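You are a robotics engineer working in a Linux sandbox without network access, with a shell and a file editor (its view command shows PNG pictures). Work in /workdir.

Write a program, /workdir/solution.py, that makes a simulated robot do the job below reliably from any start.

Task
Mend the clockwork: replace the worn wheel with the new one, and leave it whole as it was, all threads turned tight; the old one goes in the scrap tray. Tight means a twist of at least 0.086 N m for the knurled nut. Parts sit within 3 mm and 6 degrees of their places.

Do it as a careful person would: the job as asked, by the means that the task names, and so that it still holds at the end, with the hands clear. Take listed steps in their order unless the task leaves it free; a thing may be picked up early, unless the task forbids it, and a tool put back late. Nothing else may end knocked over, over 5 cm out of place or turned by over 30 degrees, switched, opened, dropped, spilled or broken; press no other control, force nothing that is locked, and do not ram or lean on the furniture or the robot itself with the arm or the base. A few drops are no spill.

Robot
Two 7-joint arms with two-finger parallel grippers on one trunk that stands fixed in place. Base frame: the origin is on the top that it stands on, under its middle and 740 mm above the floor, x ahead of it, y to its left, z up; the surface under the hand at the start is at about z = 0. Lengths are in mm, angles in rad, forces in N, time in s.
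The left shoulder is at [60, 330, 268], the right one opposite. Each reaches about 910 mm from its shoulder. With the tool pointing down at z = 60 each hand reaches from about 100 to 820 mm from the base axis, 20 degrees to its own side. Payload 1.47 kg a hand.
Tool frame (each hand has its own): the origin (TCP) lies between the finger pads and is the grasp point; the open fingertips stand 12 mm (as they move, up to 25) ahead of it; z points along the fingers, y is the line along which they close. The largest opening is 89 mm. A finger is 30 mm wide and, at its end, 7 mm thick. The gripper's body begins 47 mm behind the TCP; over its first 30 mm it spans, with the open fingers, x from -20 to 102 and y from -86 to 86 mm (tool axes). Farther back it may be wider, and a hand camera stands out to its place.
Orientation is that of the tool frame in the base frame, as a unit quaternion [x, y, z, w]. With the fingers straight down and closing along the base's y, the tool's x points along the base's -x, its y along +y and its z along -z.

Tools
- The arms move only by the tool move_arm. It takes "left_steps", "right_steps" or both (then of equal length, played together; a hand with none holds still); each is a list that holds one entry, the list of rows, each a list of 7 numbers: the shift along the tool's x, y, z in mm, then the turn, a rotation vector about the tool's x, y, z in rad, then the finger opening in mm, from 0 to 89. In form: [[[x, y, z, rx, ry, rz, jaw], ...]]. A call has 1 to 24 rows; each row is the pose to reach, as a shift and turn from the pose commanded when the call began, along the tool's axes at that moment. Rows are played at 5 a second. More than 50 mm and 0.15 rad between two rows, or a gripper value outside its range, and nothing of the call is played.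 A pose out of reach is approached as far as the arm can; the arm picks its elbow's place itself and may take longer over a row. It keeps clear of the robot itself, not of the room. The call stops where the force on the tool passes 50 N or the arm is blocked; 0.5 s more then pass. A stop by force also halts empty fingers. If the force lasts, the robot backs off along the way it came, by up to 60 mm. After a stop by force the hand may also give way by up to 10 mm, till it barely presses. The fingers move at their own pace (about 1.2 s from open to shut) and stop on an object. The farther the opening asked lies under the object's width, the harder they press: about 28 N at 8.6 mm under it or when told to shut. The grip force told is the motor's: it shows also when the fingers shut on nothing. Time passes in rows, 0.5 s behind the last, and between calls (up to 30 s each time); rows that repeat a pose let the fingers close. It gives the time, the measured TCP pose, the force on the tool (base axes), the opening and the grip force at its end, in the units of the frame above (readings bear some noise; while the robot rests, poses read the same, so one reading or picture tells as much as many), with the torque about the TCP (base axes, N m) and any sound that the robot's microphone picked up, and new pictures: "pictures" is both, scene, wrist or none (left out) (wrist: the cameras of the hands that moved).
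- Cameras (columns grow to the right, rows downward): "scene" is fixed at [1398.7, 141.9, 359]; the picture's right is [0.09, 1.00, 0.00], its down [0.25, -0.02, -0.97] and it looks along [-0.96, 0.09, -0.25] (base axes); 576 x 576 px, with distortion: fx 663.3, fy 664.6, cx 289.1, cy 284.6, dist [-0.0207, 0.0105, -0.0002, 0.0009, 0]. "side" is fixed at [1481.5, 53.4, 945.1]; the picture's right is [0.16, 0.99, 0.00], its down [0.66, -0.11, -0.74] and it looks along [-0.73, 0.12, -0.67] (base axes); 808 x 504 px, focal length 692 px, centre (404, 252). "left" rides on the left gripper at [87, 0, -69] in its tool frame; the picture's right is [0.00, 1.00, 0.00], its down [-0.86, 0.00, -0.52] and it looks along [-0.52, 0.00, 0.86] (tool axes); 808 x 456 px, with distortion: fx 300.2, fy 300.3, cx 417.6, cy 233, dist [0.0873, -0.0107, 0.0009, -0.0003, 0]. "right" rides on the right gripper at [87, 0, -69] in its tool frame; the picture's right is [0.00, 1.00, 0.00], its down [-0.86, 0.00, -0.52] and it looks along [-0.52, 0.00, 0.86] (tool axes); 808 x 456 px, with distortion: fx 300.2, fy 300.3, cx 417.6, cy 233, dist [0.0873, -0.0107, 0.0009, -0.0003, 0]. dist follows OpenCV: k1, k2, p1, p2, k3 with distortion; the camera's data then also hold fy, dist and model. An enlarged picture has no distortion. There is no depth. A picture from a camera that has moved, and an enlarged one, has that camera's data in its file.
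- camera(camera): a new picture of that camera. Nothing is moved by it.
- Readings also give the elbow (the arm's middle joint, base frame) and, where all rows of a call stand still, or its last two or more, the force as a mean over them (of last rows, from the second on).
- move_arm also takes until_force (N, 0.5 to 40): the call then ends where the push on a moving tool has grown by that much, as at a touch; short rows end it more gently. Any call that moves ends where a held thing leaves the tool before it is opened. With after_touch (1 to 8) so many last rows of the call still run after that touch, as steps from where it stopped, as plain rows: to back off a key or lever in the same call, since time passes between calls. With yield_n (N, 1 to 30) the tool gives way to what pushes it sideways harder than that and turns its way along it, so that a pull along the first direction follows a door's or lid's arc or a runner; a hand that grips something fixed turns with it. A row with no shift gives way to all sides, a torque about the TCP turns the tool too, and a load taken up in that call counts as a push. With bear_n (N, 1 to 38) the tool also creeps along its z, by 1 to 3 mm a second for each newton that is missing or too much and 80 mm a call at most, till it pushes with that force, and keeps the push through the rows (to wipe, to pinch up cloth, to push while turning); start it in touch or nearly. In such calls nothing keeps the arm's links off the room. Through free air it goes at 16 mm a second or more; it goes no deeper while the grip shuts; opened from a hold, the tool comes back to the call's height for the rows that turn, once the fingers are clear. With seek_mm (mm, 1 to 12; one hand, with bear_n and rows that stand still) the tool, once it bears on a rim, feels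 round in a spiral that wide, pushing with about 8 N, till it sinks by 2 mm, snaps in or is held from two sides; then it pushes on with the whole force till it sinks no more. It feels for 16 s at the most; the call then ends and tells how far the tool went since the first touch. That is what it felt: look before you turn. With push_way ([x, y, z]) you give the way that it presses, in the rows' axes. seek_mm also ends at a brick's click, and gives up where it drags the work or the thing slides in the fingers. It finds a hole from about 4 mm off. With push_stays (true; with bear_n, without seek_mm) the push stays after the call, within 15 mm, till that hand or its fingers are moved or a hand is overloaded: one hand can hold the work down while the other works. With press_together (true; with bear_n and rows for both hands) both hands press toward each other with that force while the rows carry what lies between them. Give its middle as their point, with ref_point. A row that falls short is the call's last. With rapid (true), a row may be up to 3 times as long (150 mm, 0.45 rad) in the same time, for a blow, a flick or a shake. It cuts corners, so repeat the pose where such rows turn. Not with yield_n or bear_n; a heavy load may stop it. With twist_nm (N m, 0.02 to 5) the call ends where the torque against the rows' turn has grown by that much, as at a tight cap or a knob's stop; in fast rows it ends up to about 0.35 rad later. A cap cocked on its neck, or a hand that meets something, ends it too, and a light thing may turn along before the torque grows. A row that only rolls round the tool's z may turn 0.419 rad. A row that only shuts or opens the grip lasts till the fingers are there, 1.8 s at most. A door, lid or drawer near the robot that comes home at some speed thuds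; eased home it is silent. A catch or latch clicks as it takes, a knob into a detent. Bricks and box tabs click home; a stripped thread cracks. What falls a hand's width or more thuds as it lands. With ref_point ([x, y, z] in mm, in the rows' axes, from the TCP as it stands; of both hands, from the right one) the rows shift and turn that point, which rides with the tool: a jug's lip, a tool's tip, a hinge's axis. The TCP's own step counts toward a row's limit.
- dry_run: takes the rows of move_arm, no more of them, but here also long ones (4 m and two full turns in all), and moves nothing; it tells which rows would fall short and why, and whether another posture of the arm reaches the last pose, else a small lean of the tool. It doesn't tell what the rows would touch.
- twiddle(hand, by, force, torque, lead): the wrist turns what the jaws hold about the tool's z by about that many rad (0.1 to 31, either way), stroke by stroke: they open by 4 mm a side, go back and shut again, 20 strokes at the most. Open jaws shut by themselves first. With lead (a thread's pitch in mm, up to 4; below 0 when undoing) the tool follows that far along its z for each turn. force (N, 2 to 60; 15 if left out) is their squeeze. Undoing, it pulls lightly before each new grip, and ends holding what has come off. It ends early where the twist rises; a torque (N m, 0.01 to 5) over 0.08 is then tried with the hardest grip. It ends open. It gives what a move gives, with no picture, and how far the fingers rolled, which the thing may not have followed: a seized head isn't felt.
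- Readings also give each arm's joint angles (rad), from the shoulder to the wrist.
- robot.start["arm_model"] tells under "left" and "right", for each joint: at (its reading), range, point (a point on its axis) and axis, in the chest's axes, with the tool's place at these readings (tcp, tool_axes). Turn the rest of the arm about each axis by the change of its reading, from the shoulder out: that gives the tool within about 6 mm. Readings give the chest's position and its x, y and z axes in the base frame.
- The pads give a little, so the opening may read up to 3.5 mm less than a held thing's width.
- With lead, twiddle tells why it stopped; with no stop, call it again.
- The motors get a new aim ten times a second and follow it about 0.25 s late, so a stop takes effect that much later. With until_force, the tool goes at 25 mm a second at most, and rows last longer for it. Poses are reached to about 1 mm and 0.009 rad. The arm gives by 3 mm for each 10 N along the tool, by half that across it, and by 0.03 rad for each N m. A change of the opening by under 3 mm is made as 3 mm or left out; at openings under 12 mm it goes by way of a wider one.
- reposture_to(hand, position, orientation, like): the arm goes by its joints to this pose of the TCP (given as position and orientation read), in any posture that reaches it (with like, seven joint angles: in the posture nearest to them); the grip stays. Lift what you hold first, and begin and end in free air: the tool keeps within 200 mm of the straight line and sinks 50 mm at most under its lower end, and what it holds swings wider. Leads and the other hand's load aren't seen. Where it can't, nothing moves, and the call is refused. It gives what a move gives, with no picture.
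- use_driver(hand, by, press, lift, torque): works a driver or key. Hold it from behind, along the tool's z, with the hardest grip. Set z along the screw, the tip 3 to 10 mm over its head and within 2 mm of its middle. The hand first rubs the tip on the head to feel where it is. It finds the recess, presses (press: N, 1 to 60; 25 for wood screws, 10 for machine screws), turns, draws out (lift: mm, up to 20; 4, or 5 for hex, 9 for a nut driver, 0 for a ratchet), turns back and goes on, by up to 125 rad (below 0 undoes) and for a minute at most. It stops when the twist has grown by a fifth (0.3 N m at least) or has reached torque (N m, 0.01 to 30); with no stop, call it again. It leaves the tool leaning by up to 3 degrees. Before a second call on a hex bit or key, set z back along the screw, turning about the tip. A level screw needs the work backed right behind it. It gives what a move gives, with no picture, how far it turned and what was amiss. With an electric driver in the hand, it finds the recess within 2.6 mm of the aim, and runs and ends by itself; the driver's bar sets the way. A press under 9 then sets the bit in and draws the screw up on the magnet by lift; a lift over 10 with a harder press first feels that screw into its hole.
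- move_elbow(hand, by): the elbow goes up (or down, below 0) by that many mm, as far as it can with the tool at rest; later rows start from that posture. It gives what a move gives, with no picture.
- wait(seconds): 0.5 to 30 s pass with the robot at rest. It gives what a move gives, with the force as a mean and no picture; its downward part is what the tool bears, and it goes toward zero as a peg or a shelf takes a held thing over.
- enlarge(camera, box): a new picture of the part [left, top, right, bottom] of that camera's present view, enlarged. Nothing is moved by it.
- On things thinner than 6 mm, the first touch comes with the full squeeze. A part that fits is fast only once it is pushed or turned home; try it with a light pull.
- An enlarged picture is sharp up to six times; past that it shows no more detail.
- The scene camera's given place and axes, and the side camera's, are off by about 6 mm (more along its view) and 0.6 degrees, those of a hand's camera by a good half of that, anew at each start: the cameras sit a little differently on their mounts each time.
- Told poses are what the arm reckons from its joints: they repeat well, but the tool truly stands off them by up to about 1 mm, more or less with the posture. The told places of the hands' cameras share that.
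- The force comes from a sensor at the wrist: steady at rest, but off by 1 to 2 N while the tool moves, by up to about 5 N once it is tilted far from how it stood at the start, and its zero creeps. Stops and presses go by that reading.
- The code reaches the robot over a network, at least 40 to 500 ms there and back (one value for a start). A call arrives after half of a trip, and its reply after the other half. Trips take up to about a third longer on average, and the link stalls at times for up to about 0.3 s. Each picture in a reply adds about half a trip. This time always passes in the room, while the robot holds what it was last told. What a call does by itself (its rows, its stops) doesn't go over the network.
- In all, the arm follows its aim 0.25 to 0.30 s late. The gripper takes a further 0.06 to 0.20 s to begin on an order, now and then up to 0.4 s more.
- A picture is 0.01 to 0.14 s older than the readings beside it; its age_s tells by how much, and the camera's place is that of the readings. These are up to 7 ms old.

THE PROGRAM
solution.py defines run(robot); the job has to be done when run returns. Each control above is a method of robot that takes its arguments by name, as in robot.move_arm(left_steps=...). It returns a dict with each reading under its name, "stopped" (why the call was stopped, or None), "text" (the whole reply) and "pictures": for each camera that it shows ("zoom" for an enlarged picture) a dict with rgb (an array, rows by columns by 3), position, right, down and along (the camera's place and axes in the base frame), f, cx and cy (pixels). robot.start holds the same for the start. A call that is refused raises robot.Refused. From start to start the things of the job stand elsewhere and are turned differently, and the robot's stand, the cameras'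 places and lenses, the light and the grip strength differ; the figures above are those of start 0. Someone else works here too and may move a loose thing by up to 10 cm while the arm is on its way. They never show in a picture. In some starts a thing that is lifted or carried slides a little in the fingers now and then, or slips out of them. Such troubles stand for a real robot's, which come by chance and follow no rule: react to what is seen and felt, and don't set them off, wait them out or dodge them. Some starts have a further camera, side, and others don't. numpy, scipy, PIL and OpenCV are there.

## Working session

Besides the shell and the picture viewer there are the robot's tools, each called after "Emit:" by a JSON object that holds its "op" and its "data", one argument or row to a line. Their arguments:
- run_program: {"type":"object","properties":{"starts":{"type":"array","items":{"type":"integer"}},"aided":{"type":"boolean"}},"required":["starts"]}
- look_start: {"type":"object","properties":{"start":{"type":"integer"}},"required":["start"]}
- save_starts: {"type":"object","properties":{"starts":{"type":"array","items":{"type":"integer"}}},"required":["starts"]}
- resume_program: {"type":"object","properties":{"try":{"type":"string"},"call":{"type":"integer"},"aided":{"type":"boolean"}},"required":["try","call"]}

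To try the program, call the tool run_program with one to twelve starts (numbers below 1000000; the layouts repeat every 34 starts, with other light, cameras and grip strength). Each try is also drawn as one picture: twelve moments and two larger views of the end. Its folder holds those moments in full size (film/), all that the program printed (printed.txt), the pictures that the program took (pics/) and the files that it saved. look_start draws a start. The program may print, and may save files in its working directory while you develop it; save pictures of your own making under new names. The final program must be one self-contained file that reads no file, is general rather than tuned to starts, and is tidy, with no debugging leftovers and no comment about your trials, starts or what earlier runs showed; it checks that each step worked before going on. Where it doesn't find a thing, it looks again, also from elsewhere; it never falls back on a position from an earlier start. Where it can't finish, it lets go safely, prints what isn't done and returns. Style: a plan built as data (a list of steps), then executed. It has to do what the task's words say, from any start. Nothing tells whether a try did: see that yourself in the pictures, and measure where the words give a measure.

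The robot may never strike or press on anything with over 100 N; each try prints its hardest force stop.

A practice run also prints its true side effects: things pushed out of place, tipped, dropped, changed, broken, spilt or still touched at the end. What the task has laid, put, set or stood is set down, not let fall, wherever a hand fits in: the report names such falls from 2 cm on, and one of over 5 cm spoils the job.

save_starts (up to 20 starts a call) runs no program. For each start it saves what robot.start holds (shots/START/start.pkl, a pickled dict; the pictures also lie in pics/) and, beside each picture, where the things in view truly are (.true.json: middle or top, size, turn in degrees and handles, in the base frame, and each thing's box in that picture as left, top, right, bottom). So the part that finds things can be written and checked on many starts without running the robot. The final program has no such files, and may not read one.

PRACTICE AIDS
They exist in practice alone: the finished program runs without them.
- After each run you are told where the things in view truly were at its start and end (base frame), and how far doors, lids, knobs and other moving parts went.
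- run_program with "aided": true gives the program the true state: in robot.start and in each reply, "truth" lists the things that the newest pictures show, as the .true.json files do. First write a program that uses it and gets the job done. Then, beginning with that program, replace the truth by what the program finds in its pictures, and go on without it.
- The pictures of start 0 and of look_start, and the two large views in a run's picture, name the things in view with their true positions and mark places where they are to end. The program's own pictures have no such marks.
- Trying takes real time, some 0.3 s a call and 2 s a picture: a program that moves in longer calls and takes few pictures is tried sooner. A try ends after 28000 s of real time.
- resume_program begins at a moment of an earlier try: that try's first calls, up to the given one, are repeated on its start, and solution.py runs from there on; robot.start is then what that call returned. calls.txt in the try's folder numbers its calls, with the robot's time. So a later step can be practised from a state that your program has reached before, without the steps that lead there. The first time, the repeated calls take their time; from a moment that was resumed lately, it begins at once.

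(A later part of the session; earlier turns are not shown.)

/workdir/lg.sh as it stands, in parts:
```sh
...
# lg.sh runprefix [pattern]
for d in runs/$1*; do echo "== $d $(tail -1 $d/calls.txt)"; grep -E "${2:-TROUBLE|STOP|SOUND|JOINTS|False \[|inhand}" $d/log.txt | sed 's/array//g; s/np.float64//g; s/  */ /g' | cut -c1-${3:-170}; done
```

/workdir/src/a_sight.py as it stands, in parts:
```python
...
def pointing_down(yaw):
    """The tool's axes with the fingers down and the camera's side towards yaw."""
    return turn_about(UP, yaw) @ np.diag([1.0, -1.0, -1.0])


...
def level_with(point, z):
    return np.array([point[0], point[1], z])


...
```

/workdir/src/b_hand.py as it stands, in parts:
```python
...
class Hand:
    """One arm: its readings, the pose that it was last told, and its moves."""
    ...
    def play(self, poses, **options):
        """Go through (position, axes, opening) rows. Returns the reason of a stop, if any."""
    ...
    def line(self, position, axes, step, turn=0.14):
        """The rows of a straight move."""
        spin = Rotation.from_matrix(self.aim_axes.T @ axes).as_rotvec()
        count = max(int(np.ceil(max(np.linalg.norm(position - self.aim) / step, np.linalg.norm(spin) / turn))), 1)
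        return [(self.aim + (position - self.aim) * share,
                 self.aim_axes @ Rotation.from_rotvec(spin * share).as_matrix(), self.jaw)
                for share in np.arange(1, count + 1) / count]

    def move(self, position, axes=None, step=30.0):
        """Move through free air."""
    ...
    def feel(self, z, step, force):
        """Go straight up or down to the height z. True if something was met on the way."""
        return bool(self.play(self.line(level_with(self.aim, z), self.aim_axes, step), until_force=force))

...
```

View /workdir/runs/018_start109/film.png

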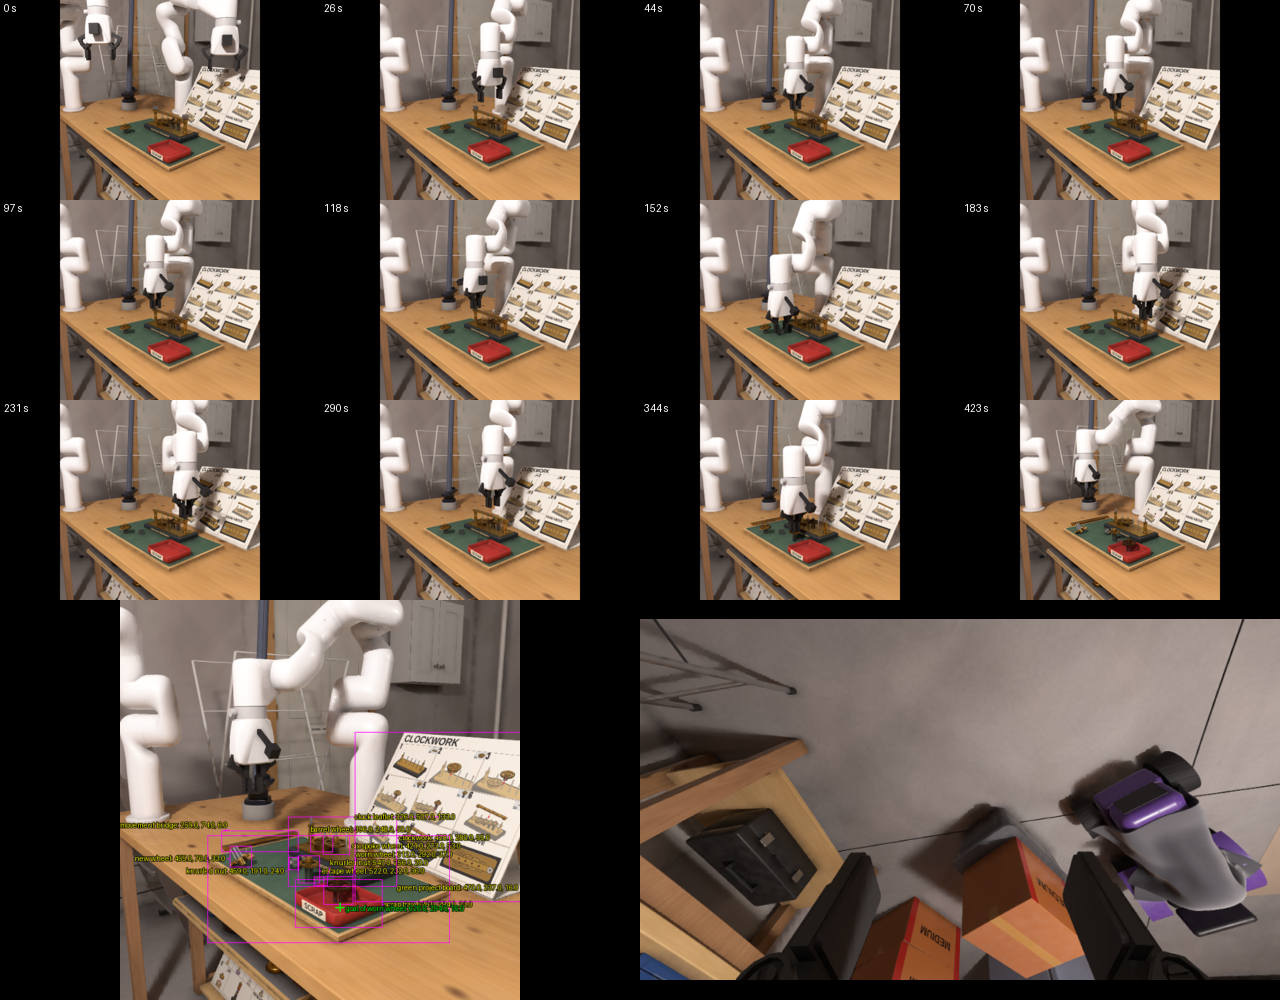

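```bash
cd /workdir && sed -n 178,194p runs/018_start115/calls.txt | cut -c1-200; for s in 017_start1 018_start100 018_start102; do echo == $s; grep -E "feel|inhand|clock|grip p|pinpoint" runs/$s/log.txt | sed 's/array//g; s/np.float64//g; s/  */ /g; s/Tz.*//' | cut -c1-130 | awk '/pinpoint new/{f=1} /pinpoint bridge/{f=0} f'; done
```

```text
178 395.3 s move_arm
179 395.5 s enlarge
180 396.9 s move_arm
181 399.2 s move_arm
182 400.9 s move_arm
183 402.4 s move_arm
184 404.4 s move_arm
185 407.4 s move_arm
186 408.6 s move_arm
187 408.8 s camera
188 409.2 s enlarge
189 411.2 s move_arm
190 414.2 s move_arm
191 416.4 s move_arm
192 418.5 s move_arm
193 418.8 s enlarge
194 420.1 s move_arm
== 017_start1
 229 398.7 pinpoint new wheel True [519.18 78.59 53. ]
 231 402.0 feel to 67.5 False p [519.5 78.3 67.1] e [ 0.21 -0.35 -0.4 ] F [-0.3 -0.5 0.2] 
 232 403.2 grip p [519.6 78.3 67.1] e [ 0.31 -0.35 -0.4 ] F [ 0.3 -0.5 0. ] 
 237 410.2 clock [532.18 244.28] 44.98
 238 410.2 inhand [-0.31 -0.27 14.5 ]
 240 415.0 feel to 133.0 False p [549.1 261. 133.9] e [-0.46 -0.33 0.9 ] F [-0.5 -2.9 -0.1] 
 241 418.2 feel to 95.5 False p [548.8 260.7 95.8] e [-0.76 -0.63 0.3 ] F [-0.8 -3.5 -0.6] 
 242 420.3 feel to 88.5 True p [548.9 260.7 91. ] e [-0.66 -0.63 0. ] F [-0.6 -1.8 0.2] 
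 249 427.9 pinpoint escape wheel True [478.26 -59.34 48. ]
 251 431.2 feel to 62.5 False p [478.6 -59.6 62.8] e [ 0.33 -0.35 0.3 ] F [-0.2 -0.2 -0.1] 
 252 432.4 grip p [478.5 -59.6 62.9] e [ 0.23 -0.35 0.4 ] F [-0.4 -0.3 -0.2] 
 256 439.8 clock [532.12 244.36] 44.95
 257 439.8 inhand [ 0.19 0.01 14.5 ]
 260 445.8 feel to 140.0 False p [570. 282.3 139.8] e [-0.18 -0.05 -0.2 ] F [-0.1 -0.4 -0.8] 
 261 449.0 feel to 102.5 False p [570.1 282.3 102. ] e [-0.08 -0.05 -0.5 ] F [ 0.3 -0.6 -0.7] 
 262 450.7 feel to 95.5 True p [570.7 282. 98.6] e [ 0.52 -0.35 0. ] F [-0.1 -0.7 0.1] 
== 018_start100
 177 368.0 pinpoint new wheel True [551.33 121.47 53. ]
 179 371.4 feel to 67.5 False p [551.8 121.4 67.6] e [ 0.42 -0.05 0.1 ] F [0.1 0.5 0.4] 
 180 372.6 grip p [551.9 121.4 67.6] e [ 0.52 -0.05 0.1 ] F [-0.1 0.8 0.2] 
 184 378.4 clock [568.71 278.7 ] 44.98
 185 378.4 inhand [-0.91 0.33 14.6 ]
 187 383.0 feel to 133.0 True p [586.4 297.1 139.6] e [0.35 0.42 0. ] F [-0.2 0.4 0.7] 
 189 384.2 inhand [-0.55 0.67 14.6 ]
 191 388.2 feel to 133.0 False p [585.8 296. 132.6] e [ 0.22 -0.54 -0.4 ] F [-0.1 0.3 -0.4] 
 192 391.4 feel to 95.5 False p [585.5 295.9 95.6] e [-0.08 -0.64 0.1 ] F [-1.4 -2.1 0.7] 
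 193 393.4 feel to 88.5 True p [585.4 296. 91.3] e [-0.18 -0.54 0. ] F [-1. -0.5 0.6] 
 200 401.0 pinpoint escape wheel True [515.85 -25.56 48. ]
 202 404.4 feel to 62.5 False p [515.9 -25.6 62.3] e [ 0.08 -0.25 -0.2 ] F [-0.3 0.7 0.5] 
 203 405.6 grip p [515.9 -25.7 62.5] e [ 0.08 -0.35 0. ] F [-0.3 0.9 0.9] 
 207 413.0 clock [568.74 278.81] 45.02
 208 413.0 inhand [-0.36 0.22 14.5 ]
 211 419.2 feel to 140.0 False p [606.7 317. 140.4] e [-0.24 -0.37 0.4 ] F [-0.4 -0.1 -0.6] 
 212 422.4 feel to 102.5 False p [606.6 316.8 102.6] e [-0.34 -0.57 0.1 ] F [-1.8 -1.9 0.7] 
 213 424.6 feel to 95.5 True p [606.5 316.6 98.2] e [-0.44 -0.77 0. ] F [-0.5 -0.7 0.7] 
== 018_start102
 178 363.4 pinpoint new wheel True [517.58 -35.37 41. ]
 180 366.8 feel to 55.5 False p [517.6 -35.5 55. ] e [ 0.22 -0.08 -0.5 ] F [ 0.4 -0.1 0.3] 
 181 368.0 grip p [517.5 -35.5 55.2] e [ 0.12 -0.08 -0.3 ] F [0.2 0.2 0.4] 
 185 375.2 clock [604.27 243.82] 45.07
 186 375.2 inhand [ 0.01 0.01 14.2 ]
 188 380.1 feel to 133.0 False p [620.9 260.3 133.6] e [-0.2 -0.64 0.6 ] F [ 1.8 -2.6 -0.4] 
 189 383.3 feel to 95.5 False p [621.1 260.1 96.1] e [ 0. -0.84 0.6 ] F [ 1.2 -3.2 0.2] 
 190 385.6 feel to 88.5 True p [621.1 260.2 91. ] e [ 0. -0.74 0. ] F [ 0.2 -1.5 0.6] 
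 197 391.9 pinpoint escape wheel True [681.32 176.87 60. ]
 199 395.3 feel to 74.5 False p [681.6 176.6 74.3] e [ 0.32 -0.39 -0.2 ] F [ 0.4 -0.3 0. ] 
 200 396.8 grip p [681.5 176.7 74.2] e [ 0.22 -0.29 -0.3 ] F [ 0.1 -0.4 0.3] 
 204 401.9 clock [604.29 243.79] 45.04
 205 401.9 inhand [ 0.01 0.41 14.2 ]
 208 408.2 feel to 140.0 False p [642.4 281.6 139.7] e [ 0.28 -0.67 -0.3 ] F [ 0.8 -1.1 -0.4] 
 209 411.4 feel to 102.5 False p [642.4 281.4 102.7] e [ 0.28 -0.87 0.2 ] F [ 0.2 -3.1 0. ] 
 210 413.7 feel to 95.5 True p [642.3 281.6 98.1] e [ 0.18 -0.67 0. ] F [ 0.7 -1.5 0.3] 
```

```bash
cd /workdir && mkdir -p x && cat > x/e1.py <<'E'

np.set_printoptions(precision=2, suppress=True, linewidth=220)
def run(robot):
    h = Hand(robot, 'left'); h.jaw = 2.3
    last = {}
    rd = h.read
    def read(r):
        last['r'] = r; return rd(r)
    h.read = read
    def show(tag):
        r = last['r']
        print(tag, 'p', h.position, 'e', h.position - h.aim, 'tilt', np.degrees(h.axes[:2, 2]), 'F', h.force, 'T', r['left_wrist_torque'], (r['stopped'] or '')[:40])
    h.read(robot.wait(seconds=0.5)); show('start')
    robot.enlarge(camera='left', box=[283, 230, 553, 382])
    h.move(np.array([586.4, 296.2, 146.0]), pointing_down(44.75), 5); show('hover')
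    for z in np.arange(141, 92, -5.0):
        met = h.feel(z, 1.5, 6); show('down %d %s' % (z, met))
        if met: break
    robot.enlarge(camera='left', box=[283, 230, 553, 382])
    h.feel(146, 3, 8); show('out')
    h.move(np.array([586.4, 296.2, 146.0]), pointing_down(44.75), 5); show('hover')
    for z in (132, 118, 104, 94):
        st = h.play(h.line(level_with(h.aim, z), h.aim_axes, 2), until_force=8, yield_n=1); show('yield %d' % z)
        print(last['r']['text'][:300] if z == 132 else '')
        h.aim, h.aim_axes = h.position, h.axes
    robot.enlarge(camera='left', box=[283, 230, 553, 382])
E
cat src/a_sight.py src/b_hand.py x/e1.py > solution.py
```

```text
(no output)
```

Emit:
{"op": "resume_program", "data": {
  "try": "018_start115",
  "call": 189
}}

```text
start 115: the program ran to its end; ended at 444 s after 21 calls; force stops 0; side effects: clock train is still touched; picture: runs/019_start115/film.png
truly, at the start (base frame, mm): barrel wheel middle [537.0, 247.0, 50.0], turned 45.0 degrees; six spoke wheel middle [563.0, 273.0, 53.0], turned 45.0 degrees; escape wheel middle [607.0, 317.0, 60.0], turned 45.0 degrees; new wheel middle [436.0, 180.0, 33.0], turned 90.0 degrees; movement bridge middle [569.0, 279.0, 85.0], turned 45.0 degrees; knurled nut middle [504.0, 214.0, 98.0], turned 45.0 degrees; knurled nut middle [634.0, 344.0, 98.0], turned 45.0 degrees; worn wheel middle [586.0, 296.0, 57.0], turned 45.0 degrees; scrap tray top [767.0, 293.0, 16.0], turned 45.0 degrees; clock leaflet middle [381.0, 457.0, 133.0], turned 58.0 degrees; clockwork middle [569.0, 279.0, 55.0], turned 45.0 degrees
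truly, at the end (base frame, mm): barrel wheel middle [538.0, 248.0, 50.0], turned 45.0 degrees; six spoke wheel middle [563.0, 273.0, 53.0], turned 45.0 degrees; escape wheel middle [665.0, 232.0, 36.0], turned 45.0 degrees; new wheel middle [586.0, 296.0, 60.0], turned 90.0 degrees; movement bridge middle [403.0, 73.0, 6.0], turned -45.0 degrees; knurled nut middle [576.0, 144.0, 20.0], turned 95.0 degrees; knurled nut middle [689.0, 256.0, 20.0], turned 99.0 degrees; worn wheel middle [754.0, 294.0, 37.0], turned 1.0 degrees; scrap tray top [767.0, 294.0, 16.0], turned 45.0 degrees; clockwork middle [569.0, 279.0, 55.0], turned 45.0 degrees; green project board middle [612.0, 237.0, 16.0], turned 45.0 degrees; scrap tray middle [767.0, 294.0, 23.0], turned 45.0 degrees; clock leaflet middle [381.0, 457.0, 133.0], turned 58.0 degrees
start p [586.6 295.6 146.3] e [-0.2 -0.3 -0.3] tilt [-0.04  0.11] F [-0.1 -0.7 -1.4] T [0.1, -0.01, 0.0] 
hover p [586.  296.3 145.6] e [-0.32  0.08 -0.32] tilt [ 0.18 -0.42] F [ 0.  -0.6 -1.2] T [0.09, 0.0, -0.01] 
down 141 False p [586.5 296.1 140.7] e [ 0.18 -0.12 -0.3 ] tilt [ 0.18 -0.42] F [-0.2 -0.6 -1.2] T [0.09, -0.02, 0.0] 
down 136 False p [586.  296.3 135.5] e [-0.32  0.08 -0.5 ] tilt [ 0.03 -0.36] F [ 0.  -1.1 -1.1] T [0.09, 0.03, 0.0] 
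down 131 False p [586.2 296.1 130.9] e [-0.12 -0.12 -0.1 ] tilt [ 0.07 -0.47] F [ 0. -1. -1.] T [0.11, 0.02, -0.01] 
down 126 False p [586.1 295.8 125.4] e [-0.22 -0.42 -0.6 ] tilt [ 0.07 -0.47] F [-0.3 -0.7 -1. ] T [0.1, -0.03, 0.0] 
down 121 False p [586.1 295.8 119.9] e [-0.22 -0.42 -1.1 ] tilt [ 0.03 -0.36] F [-0.1 -0.8 -1.1] T [0.1, -0.01, 0.0] 
down 116 False p [586.  295.5 115.3] e [-0.32 -0.72 -0.7 ] tilt [ 0.13 -0.32] F [-0.7 -1.3 -0.6] T [0.18, -0.04, 0.01] 
down 111 False p [586.1 295.5 111.2] e [-0.22 -0.72  0.2 ] tilt [ 0.18 -0.42] F [-0.9 -0.9  0.1] T [0.07, 0.0, -0.01] 
down 106 False p [586.  295.4 107.2] e [-0.32 -0.82  1.2 ] tilt [-0.12 -0.3 ] F [-3.9 -1.6  2.6] T [0.11, 0.1, -0.01] 
down 101 False p [585.8 295.4 101.2] e [-0.52 -0.82  0.2 ] tilt [ 0.07 -0.47] F [-2.5 -2.8  0. ] T [0.05, 0.06, -0.01] 
down 96 False p [585.8 295.3  95.5] e [-0.52 -0.92 -0.5 ] tilt [ 0.07 -0.47] F [-1.9 -3.   0. ] T [0.08, 0.06, 0.0] 
out p [585.8 296.1 145.7] e [-0.52 -0.12 -0.3 ] tilt [ 0.18 -0.42] F [-0.1 -0.8 -1.5] T [0.12, -0.01, -0.01] 
hover p [585.9 296.1 145.5] e [-0.4  -0.08 -0.4 ] tilt [ 0.18 -0.42] F [ 0.  -0.7 -1.5] T [0.1, 0.0, -0.01] 
yield 132 p [586.6 295.9 131.8] e [ 0.3  -0.28 -0.2 ] tilt [ 0.18 -0.42] F [-0.1 -0.6 -1.1] T [0.09, -0.02, 0.0] 
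clock: 437.8
left_position: [586.6, 295.9, 131.8]
left_orientation: [0.924, 0.384, 0.0, 0.004]
left_contact_force: [-0.1, -0.6, -1.1]
left_wrist_torque: [0.09, -0.02, 0.0]
left_width: 12.9
left_finger_force: 26.6
left_joint angles: [-0.002, 0.297, 0.07, 1.953, -0.017, 0.89, 0.862]
left_elbow: [195.8
yield 118 p [586.4 295.9 120. ] e [-0.2  0.   2. ] tilt [ 0.13 -0.32] F [-1.6 -0.7  2.2] T [0.16, 0.03, -0.01] 

yield 104 p [586.2 295.3 101.4] e [-0.2 -0.6 -2.6] tilt [ 0.03 -0.36] F [-3.  -1.7 -0.1] T [0.09, 0.05, -0.01] 

yield 94 p [586.3 295.4  94.5] e [0.1 0.1 0.5] tilt [ 0.03 -0.36] F [-2.8 -1.5 -0.4] T [0.06, 0.04, 0.0]
```

```bash
cd /workdir && for s in 018_start115 018_start100; do echo == $s; grep -E "roll|pinpoint (far|near)" runs/$s/log.txt | sed 's/array//g; s/np.float64//g; s/  */ /g' | awk '/pinpoint far/{f=1} f' | sed 's/ p \[[^]]* \([0-9.]*\) *\] e \[[^]]*\]/ z \1/' | cut -c1-120 | awk 'NR<=18'; done; cat runs/018_start109/pics/224_zoom.json | head -c 900
```

```text
== 018_start115
 279 552.0 pinpoint far nut True [687.65 254.52 28. ]
 295 579.6 roll False yaw -126 z 123.3 F [-1.8 -2.4 0.4] Tz 0.01 w 23.5 c [ 92.25 -0.04 123.02]
 297 586.5 roll False yaw -125 z 123.1 F [-0.8 -0.3 -0.1] Tz -0.03 w 23.5 c [ 92.19 -0.01 122.64]
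 299 593.3 roll False yaw -126 z 122.8 F [-1.7 -3. 0.3] Tz 0.01 w 23.5 c [ 91.93 -0.09 122.27]
 301 599.8 roll False yaw -125 z 122.1 F [-0.4 -0.5 -0.3] Tz 0.0 w 23.2 c [ 91.88 -0.09 121.89]
 303 606.7 roll False yaw -126 z 122.1 F [-0.4 0.1 -0.4] Tz 0.0 w 23.5 c [ 91.86 -0.07 121.51]
 305 613.2 roll False yaw -125 z 121.1 F [ 0.2 0.2 -0.5] Tz -0.02 w 23.5 c [ 91.88 -0.07 121.13]
 307 619.6 roll False yaw -125 z 120.8 F [-0.1 0.8 -0.5] Tz -0.02 w 23.2 c [ 91.92 -0.02 120.76]
 309 626.2 roll False yaw -125 z 120.8 F [-0.7 -0.6 -0.3] Tz -0.02 w 23.5 c [ 91.85 -0.01 120.38]
 311 632.9 roll False yaw -126 z 120.3 F [-0.5 0.5 -0.2] Tz -0.02 w 23.5 c [ 91.85 0.05 120. ]
 313 639.7 roll False yaw -125 z 120.3 F [-1.2 -0.1 2.6] Tz -0.03 w 23.2 c [ 91.77 0.11 119.62]
 315 646.9 roll False yaw -126 z 118.5 F [ 3.2 1.4 -0.4] Tz 0.0 w 23.5 c [ 92.03 0.01 119.24]
 317 653.9 roll False yaw -126 z 119.1 F [ 2.2 1.9 -0.7] Tz -0.02 w 23.5 c [ 92.27 -0.01 118.87]
 319 660.4 roll True yaw -85 z 118.4 F [-0.2 -0.3 -0.3] Tz -0.05 w 23.5 c [ 92.24 -0.01 118.49]
 321 666.8 roll False yaw -125 z  F [-1.4 -1. 2.5] Tz 0.14 w 23.5 c [ 92.1 0.01 118.49]
 323 676.8 roll False yaw -125 z 118.8 F [ 0.4 -0.9 -0.1] Tz 0.07 w 23.5 c [ 92.07 -0.07 118.49]
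 329 686.9 pinpoint near nut True [575.1 142.39 28. ]
 341 709.1 roll False yaw -125 z  F [-1. -3.2 -0.2] Tz 0.0 w 23.5 c [-91.58 -0.14 123.92]
== 018_start100
 241 462.1 pinpoint far nut True [401.11 95.06 16. ]
 269 503.2 roll False yaw -125 z 123.5 F [ 0.7 0.3 -1.6] Tz 0.02 w 23.7 c [ 92.88 1.72 123.52]
 271 509.7 roll False yaw -125 z 123.5 F [-1.4 -1.6 0.8] Tz 0.02 w 23.2 c [ 92.71 1.71 123.14]
 273 516.2 roll False yaw -125 z 123.4 F [-0.4 0.2 0.3] Tz 0.02 w 23.7 c [ 92.7 1.74 122.77]
 275 522.4 roll False yaw -125 z  F [0.1 0.2 0.5] Tz -0.01 w 23.7 c [ 92.71 1.75 122.39]
 277 528.8 roll False yaw -125 z 122.6 F [0.2 0.9 0.1] Tz -0.01 w 23.7 c [ 92.78 1.79 122.01]
 279 535.3 roll False yaw -125 z 122.1 F [-0.2 0.1 0.2] Tz 0.02 w 23.7 c [ 92.77 1.8 121.63]
 281 541.5 roll False yaw -125 z 121.6 F [-0.7 -1.4 0.2] Tz 0.02 w 23.7 c [ 92.65 1.77 121.26]
 283 547.8 roll False yaw -125 z 121.4 F [0.2 0.7 0.2] Tz 0.01 w 23.7 c [ 92.7 1.79 120.88]
 285 554.2 roll False yaw -125 z 120.6 F [-0.1 0.7 0.1] Tz 0.02 w 23.7 c [ 92.74 1.84 120.5 ]
 287 560.8 roll False yaw -125 z 120.5 F [-2.1 -1.6 0.4] Tz 0.01 w 23.7 c [ 92.53 1.87 120.12]
 289 567.2 roll False yaw -125 z 119.9 F [-0.5 0.6 0. ] Tz 0.03 w 23.7 c [ 92.53 1.93 119.74]
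 291 573.4 roll False yaw -125 z 119.5 F [-0.5 0.3 0.6] Tz 0.0 w 23.7 c [ 92.52 1.97 119.37]
 293 579.8 roll True yaw -86 z  F [0. 0.1 0.5] Tz -0.09 w 23.7 c [ 92.53 1.98 118.99]
 295 585.6 roll False yaw -125 z 119.1 F [ 2.8 -0.4 0.2] Tz 0.15 w 23.7 c [ 92.66 1.8 118.99]
 297 594.6 roll False yaw -125 z 119.1 F [ 0.4 0.1 -0.1] Tz 0.09 w 23.7 c [ 92.69 1.78 118.99]
 303 603.8 pinpoint near nut True [585.2 151.86 28. ]
 319 628.7 roll False yaw -125 z 122.6 F [-4.7 -2.5 1.7] Tz 0.03 w 23.2 c [-90.61 0.25 122.82]
{"position": [537.3, 187.8, 237.2], "right": [0.7008, -0.7134, -0.0007], "down": [-0.6099, -0.5997, 0.5181], "along": [-0.37, -0.3626, -0.8554], "f": 1664.8, "cx": 387.9, "cy": 424.7, "age_s": 0.038}
```

```bash
cd /workdir && for s in 018_start100; do grep -E "feel|inhand|clock|grip p|pinpoint|TROUB" runs/$s/log.txt | sed 's/array//g; s/np.float64//g; s/  */ /g; s/Tz [-0-9.]*//' | cut -c1-130 | awk '/pinpoint bridge/{f=1} f'; grep -E "sight|roll" runs/$s/log.txt | sed 's/array//g; s/np.float64//g; s/  */ /g; s/Tz [-0-9.]*//' | sed -n '1p;13,15p;27,28p' | cut -c1-150; grep clock runs/$s/log.txt | head -4; done
```

```text
 221 433.9 pinpoint bridge True [374.37 42.43 11. ]
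 223 437.1 feel to 29.0 False p [374.3 42.6 28.9] e [ 0. 0.1 -0.1] F [-0.1 0.1 0.1]  w 30.4
 224 438.5 grip p [374.1 42.5 29. ] e [-0.2 -0. 0. ] F [0. 0.1 0.9]  w 20.0 gf 23.7
 228 445.9 clock [568.85 279. ] 44.93
 229 445.9 inhand [-0.26 0.22 18. ]
 232 451.5 feel to 119.0 False p [569.1 279.3 118.1] e [ 0.25 -0.03 -0.9 ] F [-0.3 0.3 -1.4]  w 20.0
 233 452.7 feel to 112.0 False p [569.1 279.5 111.9] e [ 0.25 0.17 -0.1 ] F [ 0. 0.4 -1.4]  w 20.0
 234 454.8 feel to 105.0 True p [569.5 279.2 108.2] e [ 0.65 -0.13 0. ] F [-0.1 0.1 -1.7]  w 20.0
 241 462.1 pinpoint far nut True [401.11 95.06 16. ]
 243 465.7 feel to 28.5 False p [401.6 94.6 28.9] e [ 0.53 -0.37 0.4 ] F [-0.2 0.4 0.5]  w 33.6
 244 467.1 grip p [401.6 94.6 29. ] e [ 0.53 -0.37 0.5 ] F [-0.1 0.4 0.7]  w 23.2 gf 23.9
 248 473.9 clock [568.62 278.99] 44.93
 249 473.9 inhand [-0.8 0.31 13. ]
 252 479.8 feel to 118.5 True p [633.6 344.1 125. ] e [-0.46 -0.76 0. ] F [-1.1 -1.9 -0.6]  w 23.2
 254 481.0 inhand [-1.58 0.07 13. ]
 256 485.2 feel to 118.5 True p [635.3 345.1 126.3] e [ 0.58 -0.2 0. ] F [-0.5 0.2 0.7]  w 23.2
 258 486.4 inhand [-1.46 0.36 13. ]
 260 490.5 feel to 118.5 True p [635.9 346. 126.5] e [ 0.38 -0.3 0. ] F [-0.1 0.4 0.8]  w 23.2
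 262 491.6 inhand [-1.7 0.44 13. ]
 264 495.4 feel to 118.5 True p [633.8 344.4 125.4] e [ 0.19 -0.11 0. ] F [-0.4 0.5 -0.1]  w 23.2
 266 496.6 inhand [-0.79 0.29 13. ]
 268 501.0 feel to 118.5 True p [633.5 345.6 123.9] e [ 0.39 -0.18 0. ] F [ 1.2 -0.2 -1.8]  w 23.7
 303 603.8 pinpoint near nut True [585.2 151.86 28. ]
 305 607.4 feel to 40.5 False p [585.4 152.5 40.3] e [ 0.14 0.53 -0.2 ] F [-0.1 0.6 0.2]  w 33.6
 306 608.6 grip p [585.3 152.6 40.3] e [ 0.04 0.63 -0.2 ] F [0.3 0.4 0.2]  w 23.2 gf 23.9
 310 614.2 clock [568.33 280.36] 45.27
 311 614.2 inhand [-0.9 0.06 12.3 ]
 314 620.8 feel to 118.5 True p [503.8 215.4 124.8] e [-0.34 -0.21 0. ] F [0.1 0.5 0. ]  w 23.2
 316 622.0 inhand [-1.79 0.08 12.3 ]
 318 626.5 feel to 118.5 True p [504.5 216.4 123.2] e [-0.27 0.04 0. ] F [-0.4 0.1 -0.3]  w 23.2
 22 33.2 sight (([-92.81, -0.22, 106. ]), ([-0.42, -0.73, 0. ]), (45.0))
 55 118.9 roll False yaw 45 p [503.8 214.1 122.9] e [ 0.19 0.01 -0.13] F [ 0.2 0.4 -0.2]  w 23.7 c [-91.94 0.08 123.03]
 59 127.4 roll False yaw 45 p [503.4 214.3 123.2] e [-0.22 0.17 -0.21] F [-0.3 -0.3 -0.2]  w 23.7 c [-91.97 0.08 123.41]
 74 151.9 sight (([ 91.63, -0.18, 106. ]), ([-0.14, -0.39, 0. ]), (44.9))
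 107 238.8 roll False yaw 45 p [633.7 343.6 123.7] e [-0.02 -0.31 0.67] F [-1.1 -0.1 2.9]  w 23.7 c [ 92.11 0.16 123.03]
 111 247.3 roll False yaw 45 p [634.1 344.2 123.8] e [0.47 0.3 0.39] F [0.1 0.5 0.3]  w 23.2 c [ 92.14 0.18 123.41]
  20   31.6  clock [568.73 279.03] 44.96
  72  150.5  clock [568.54 278.73] 44.93
 124  272.5  clock [568.66 278.83] 44.98
 141  302.8  clock [568.53 278.98] 44.92
```

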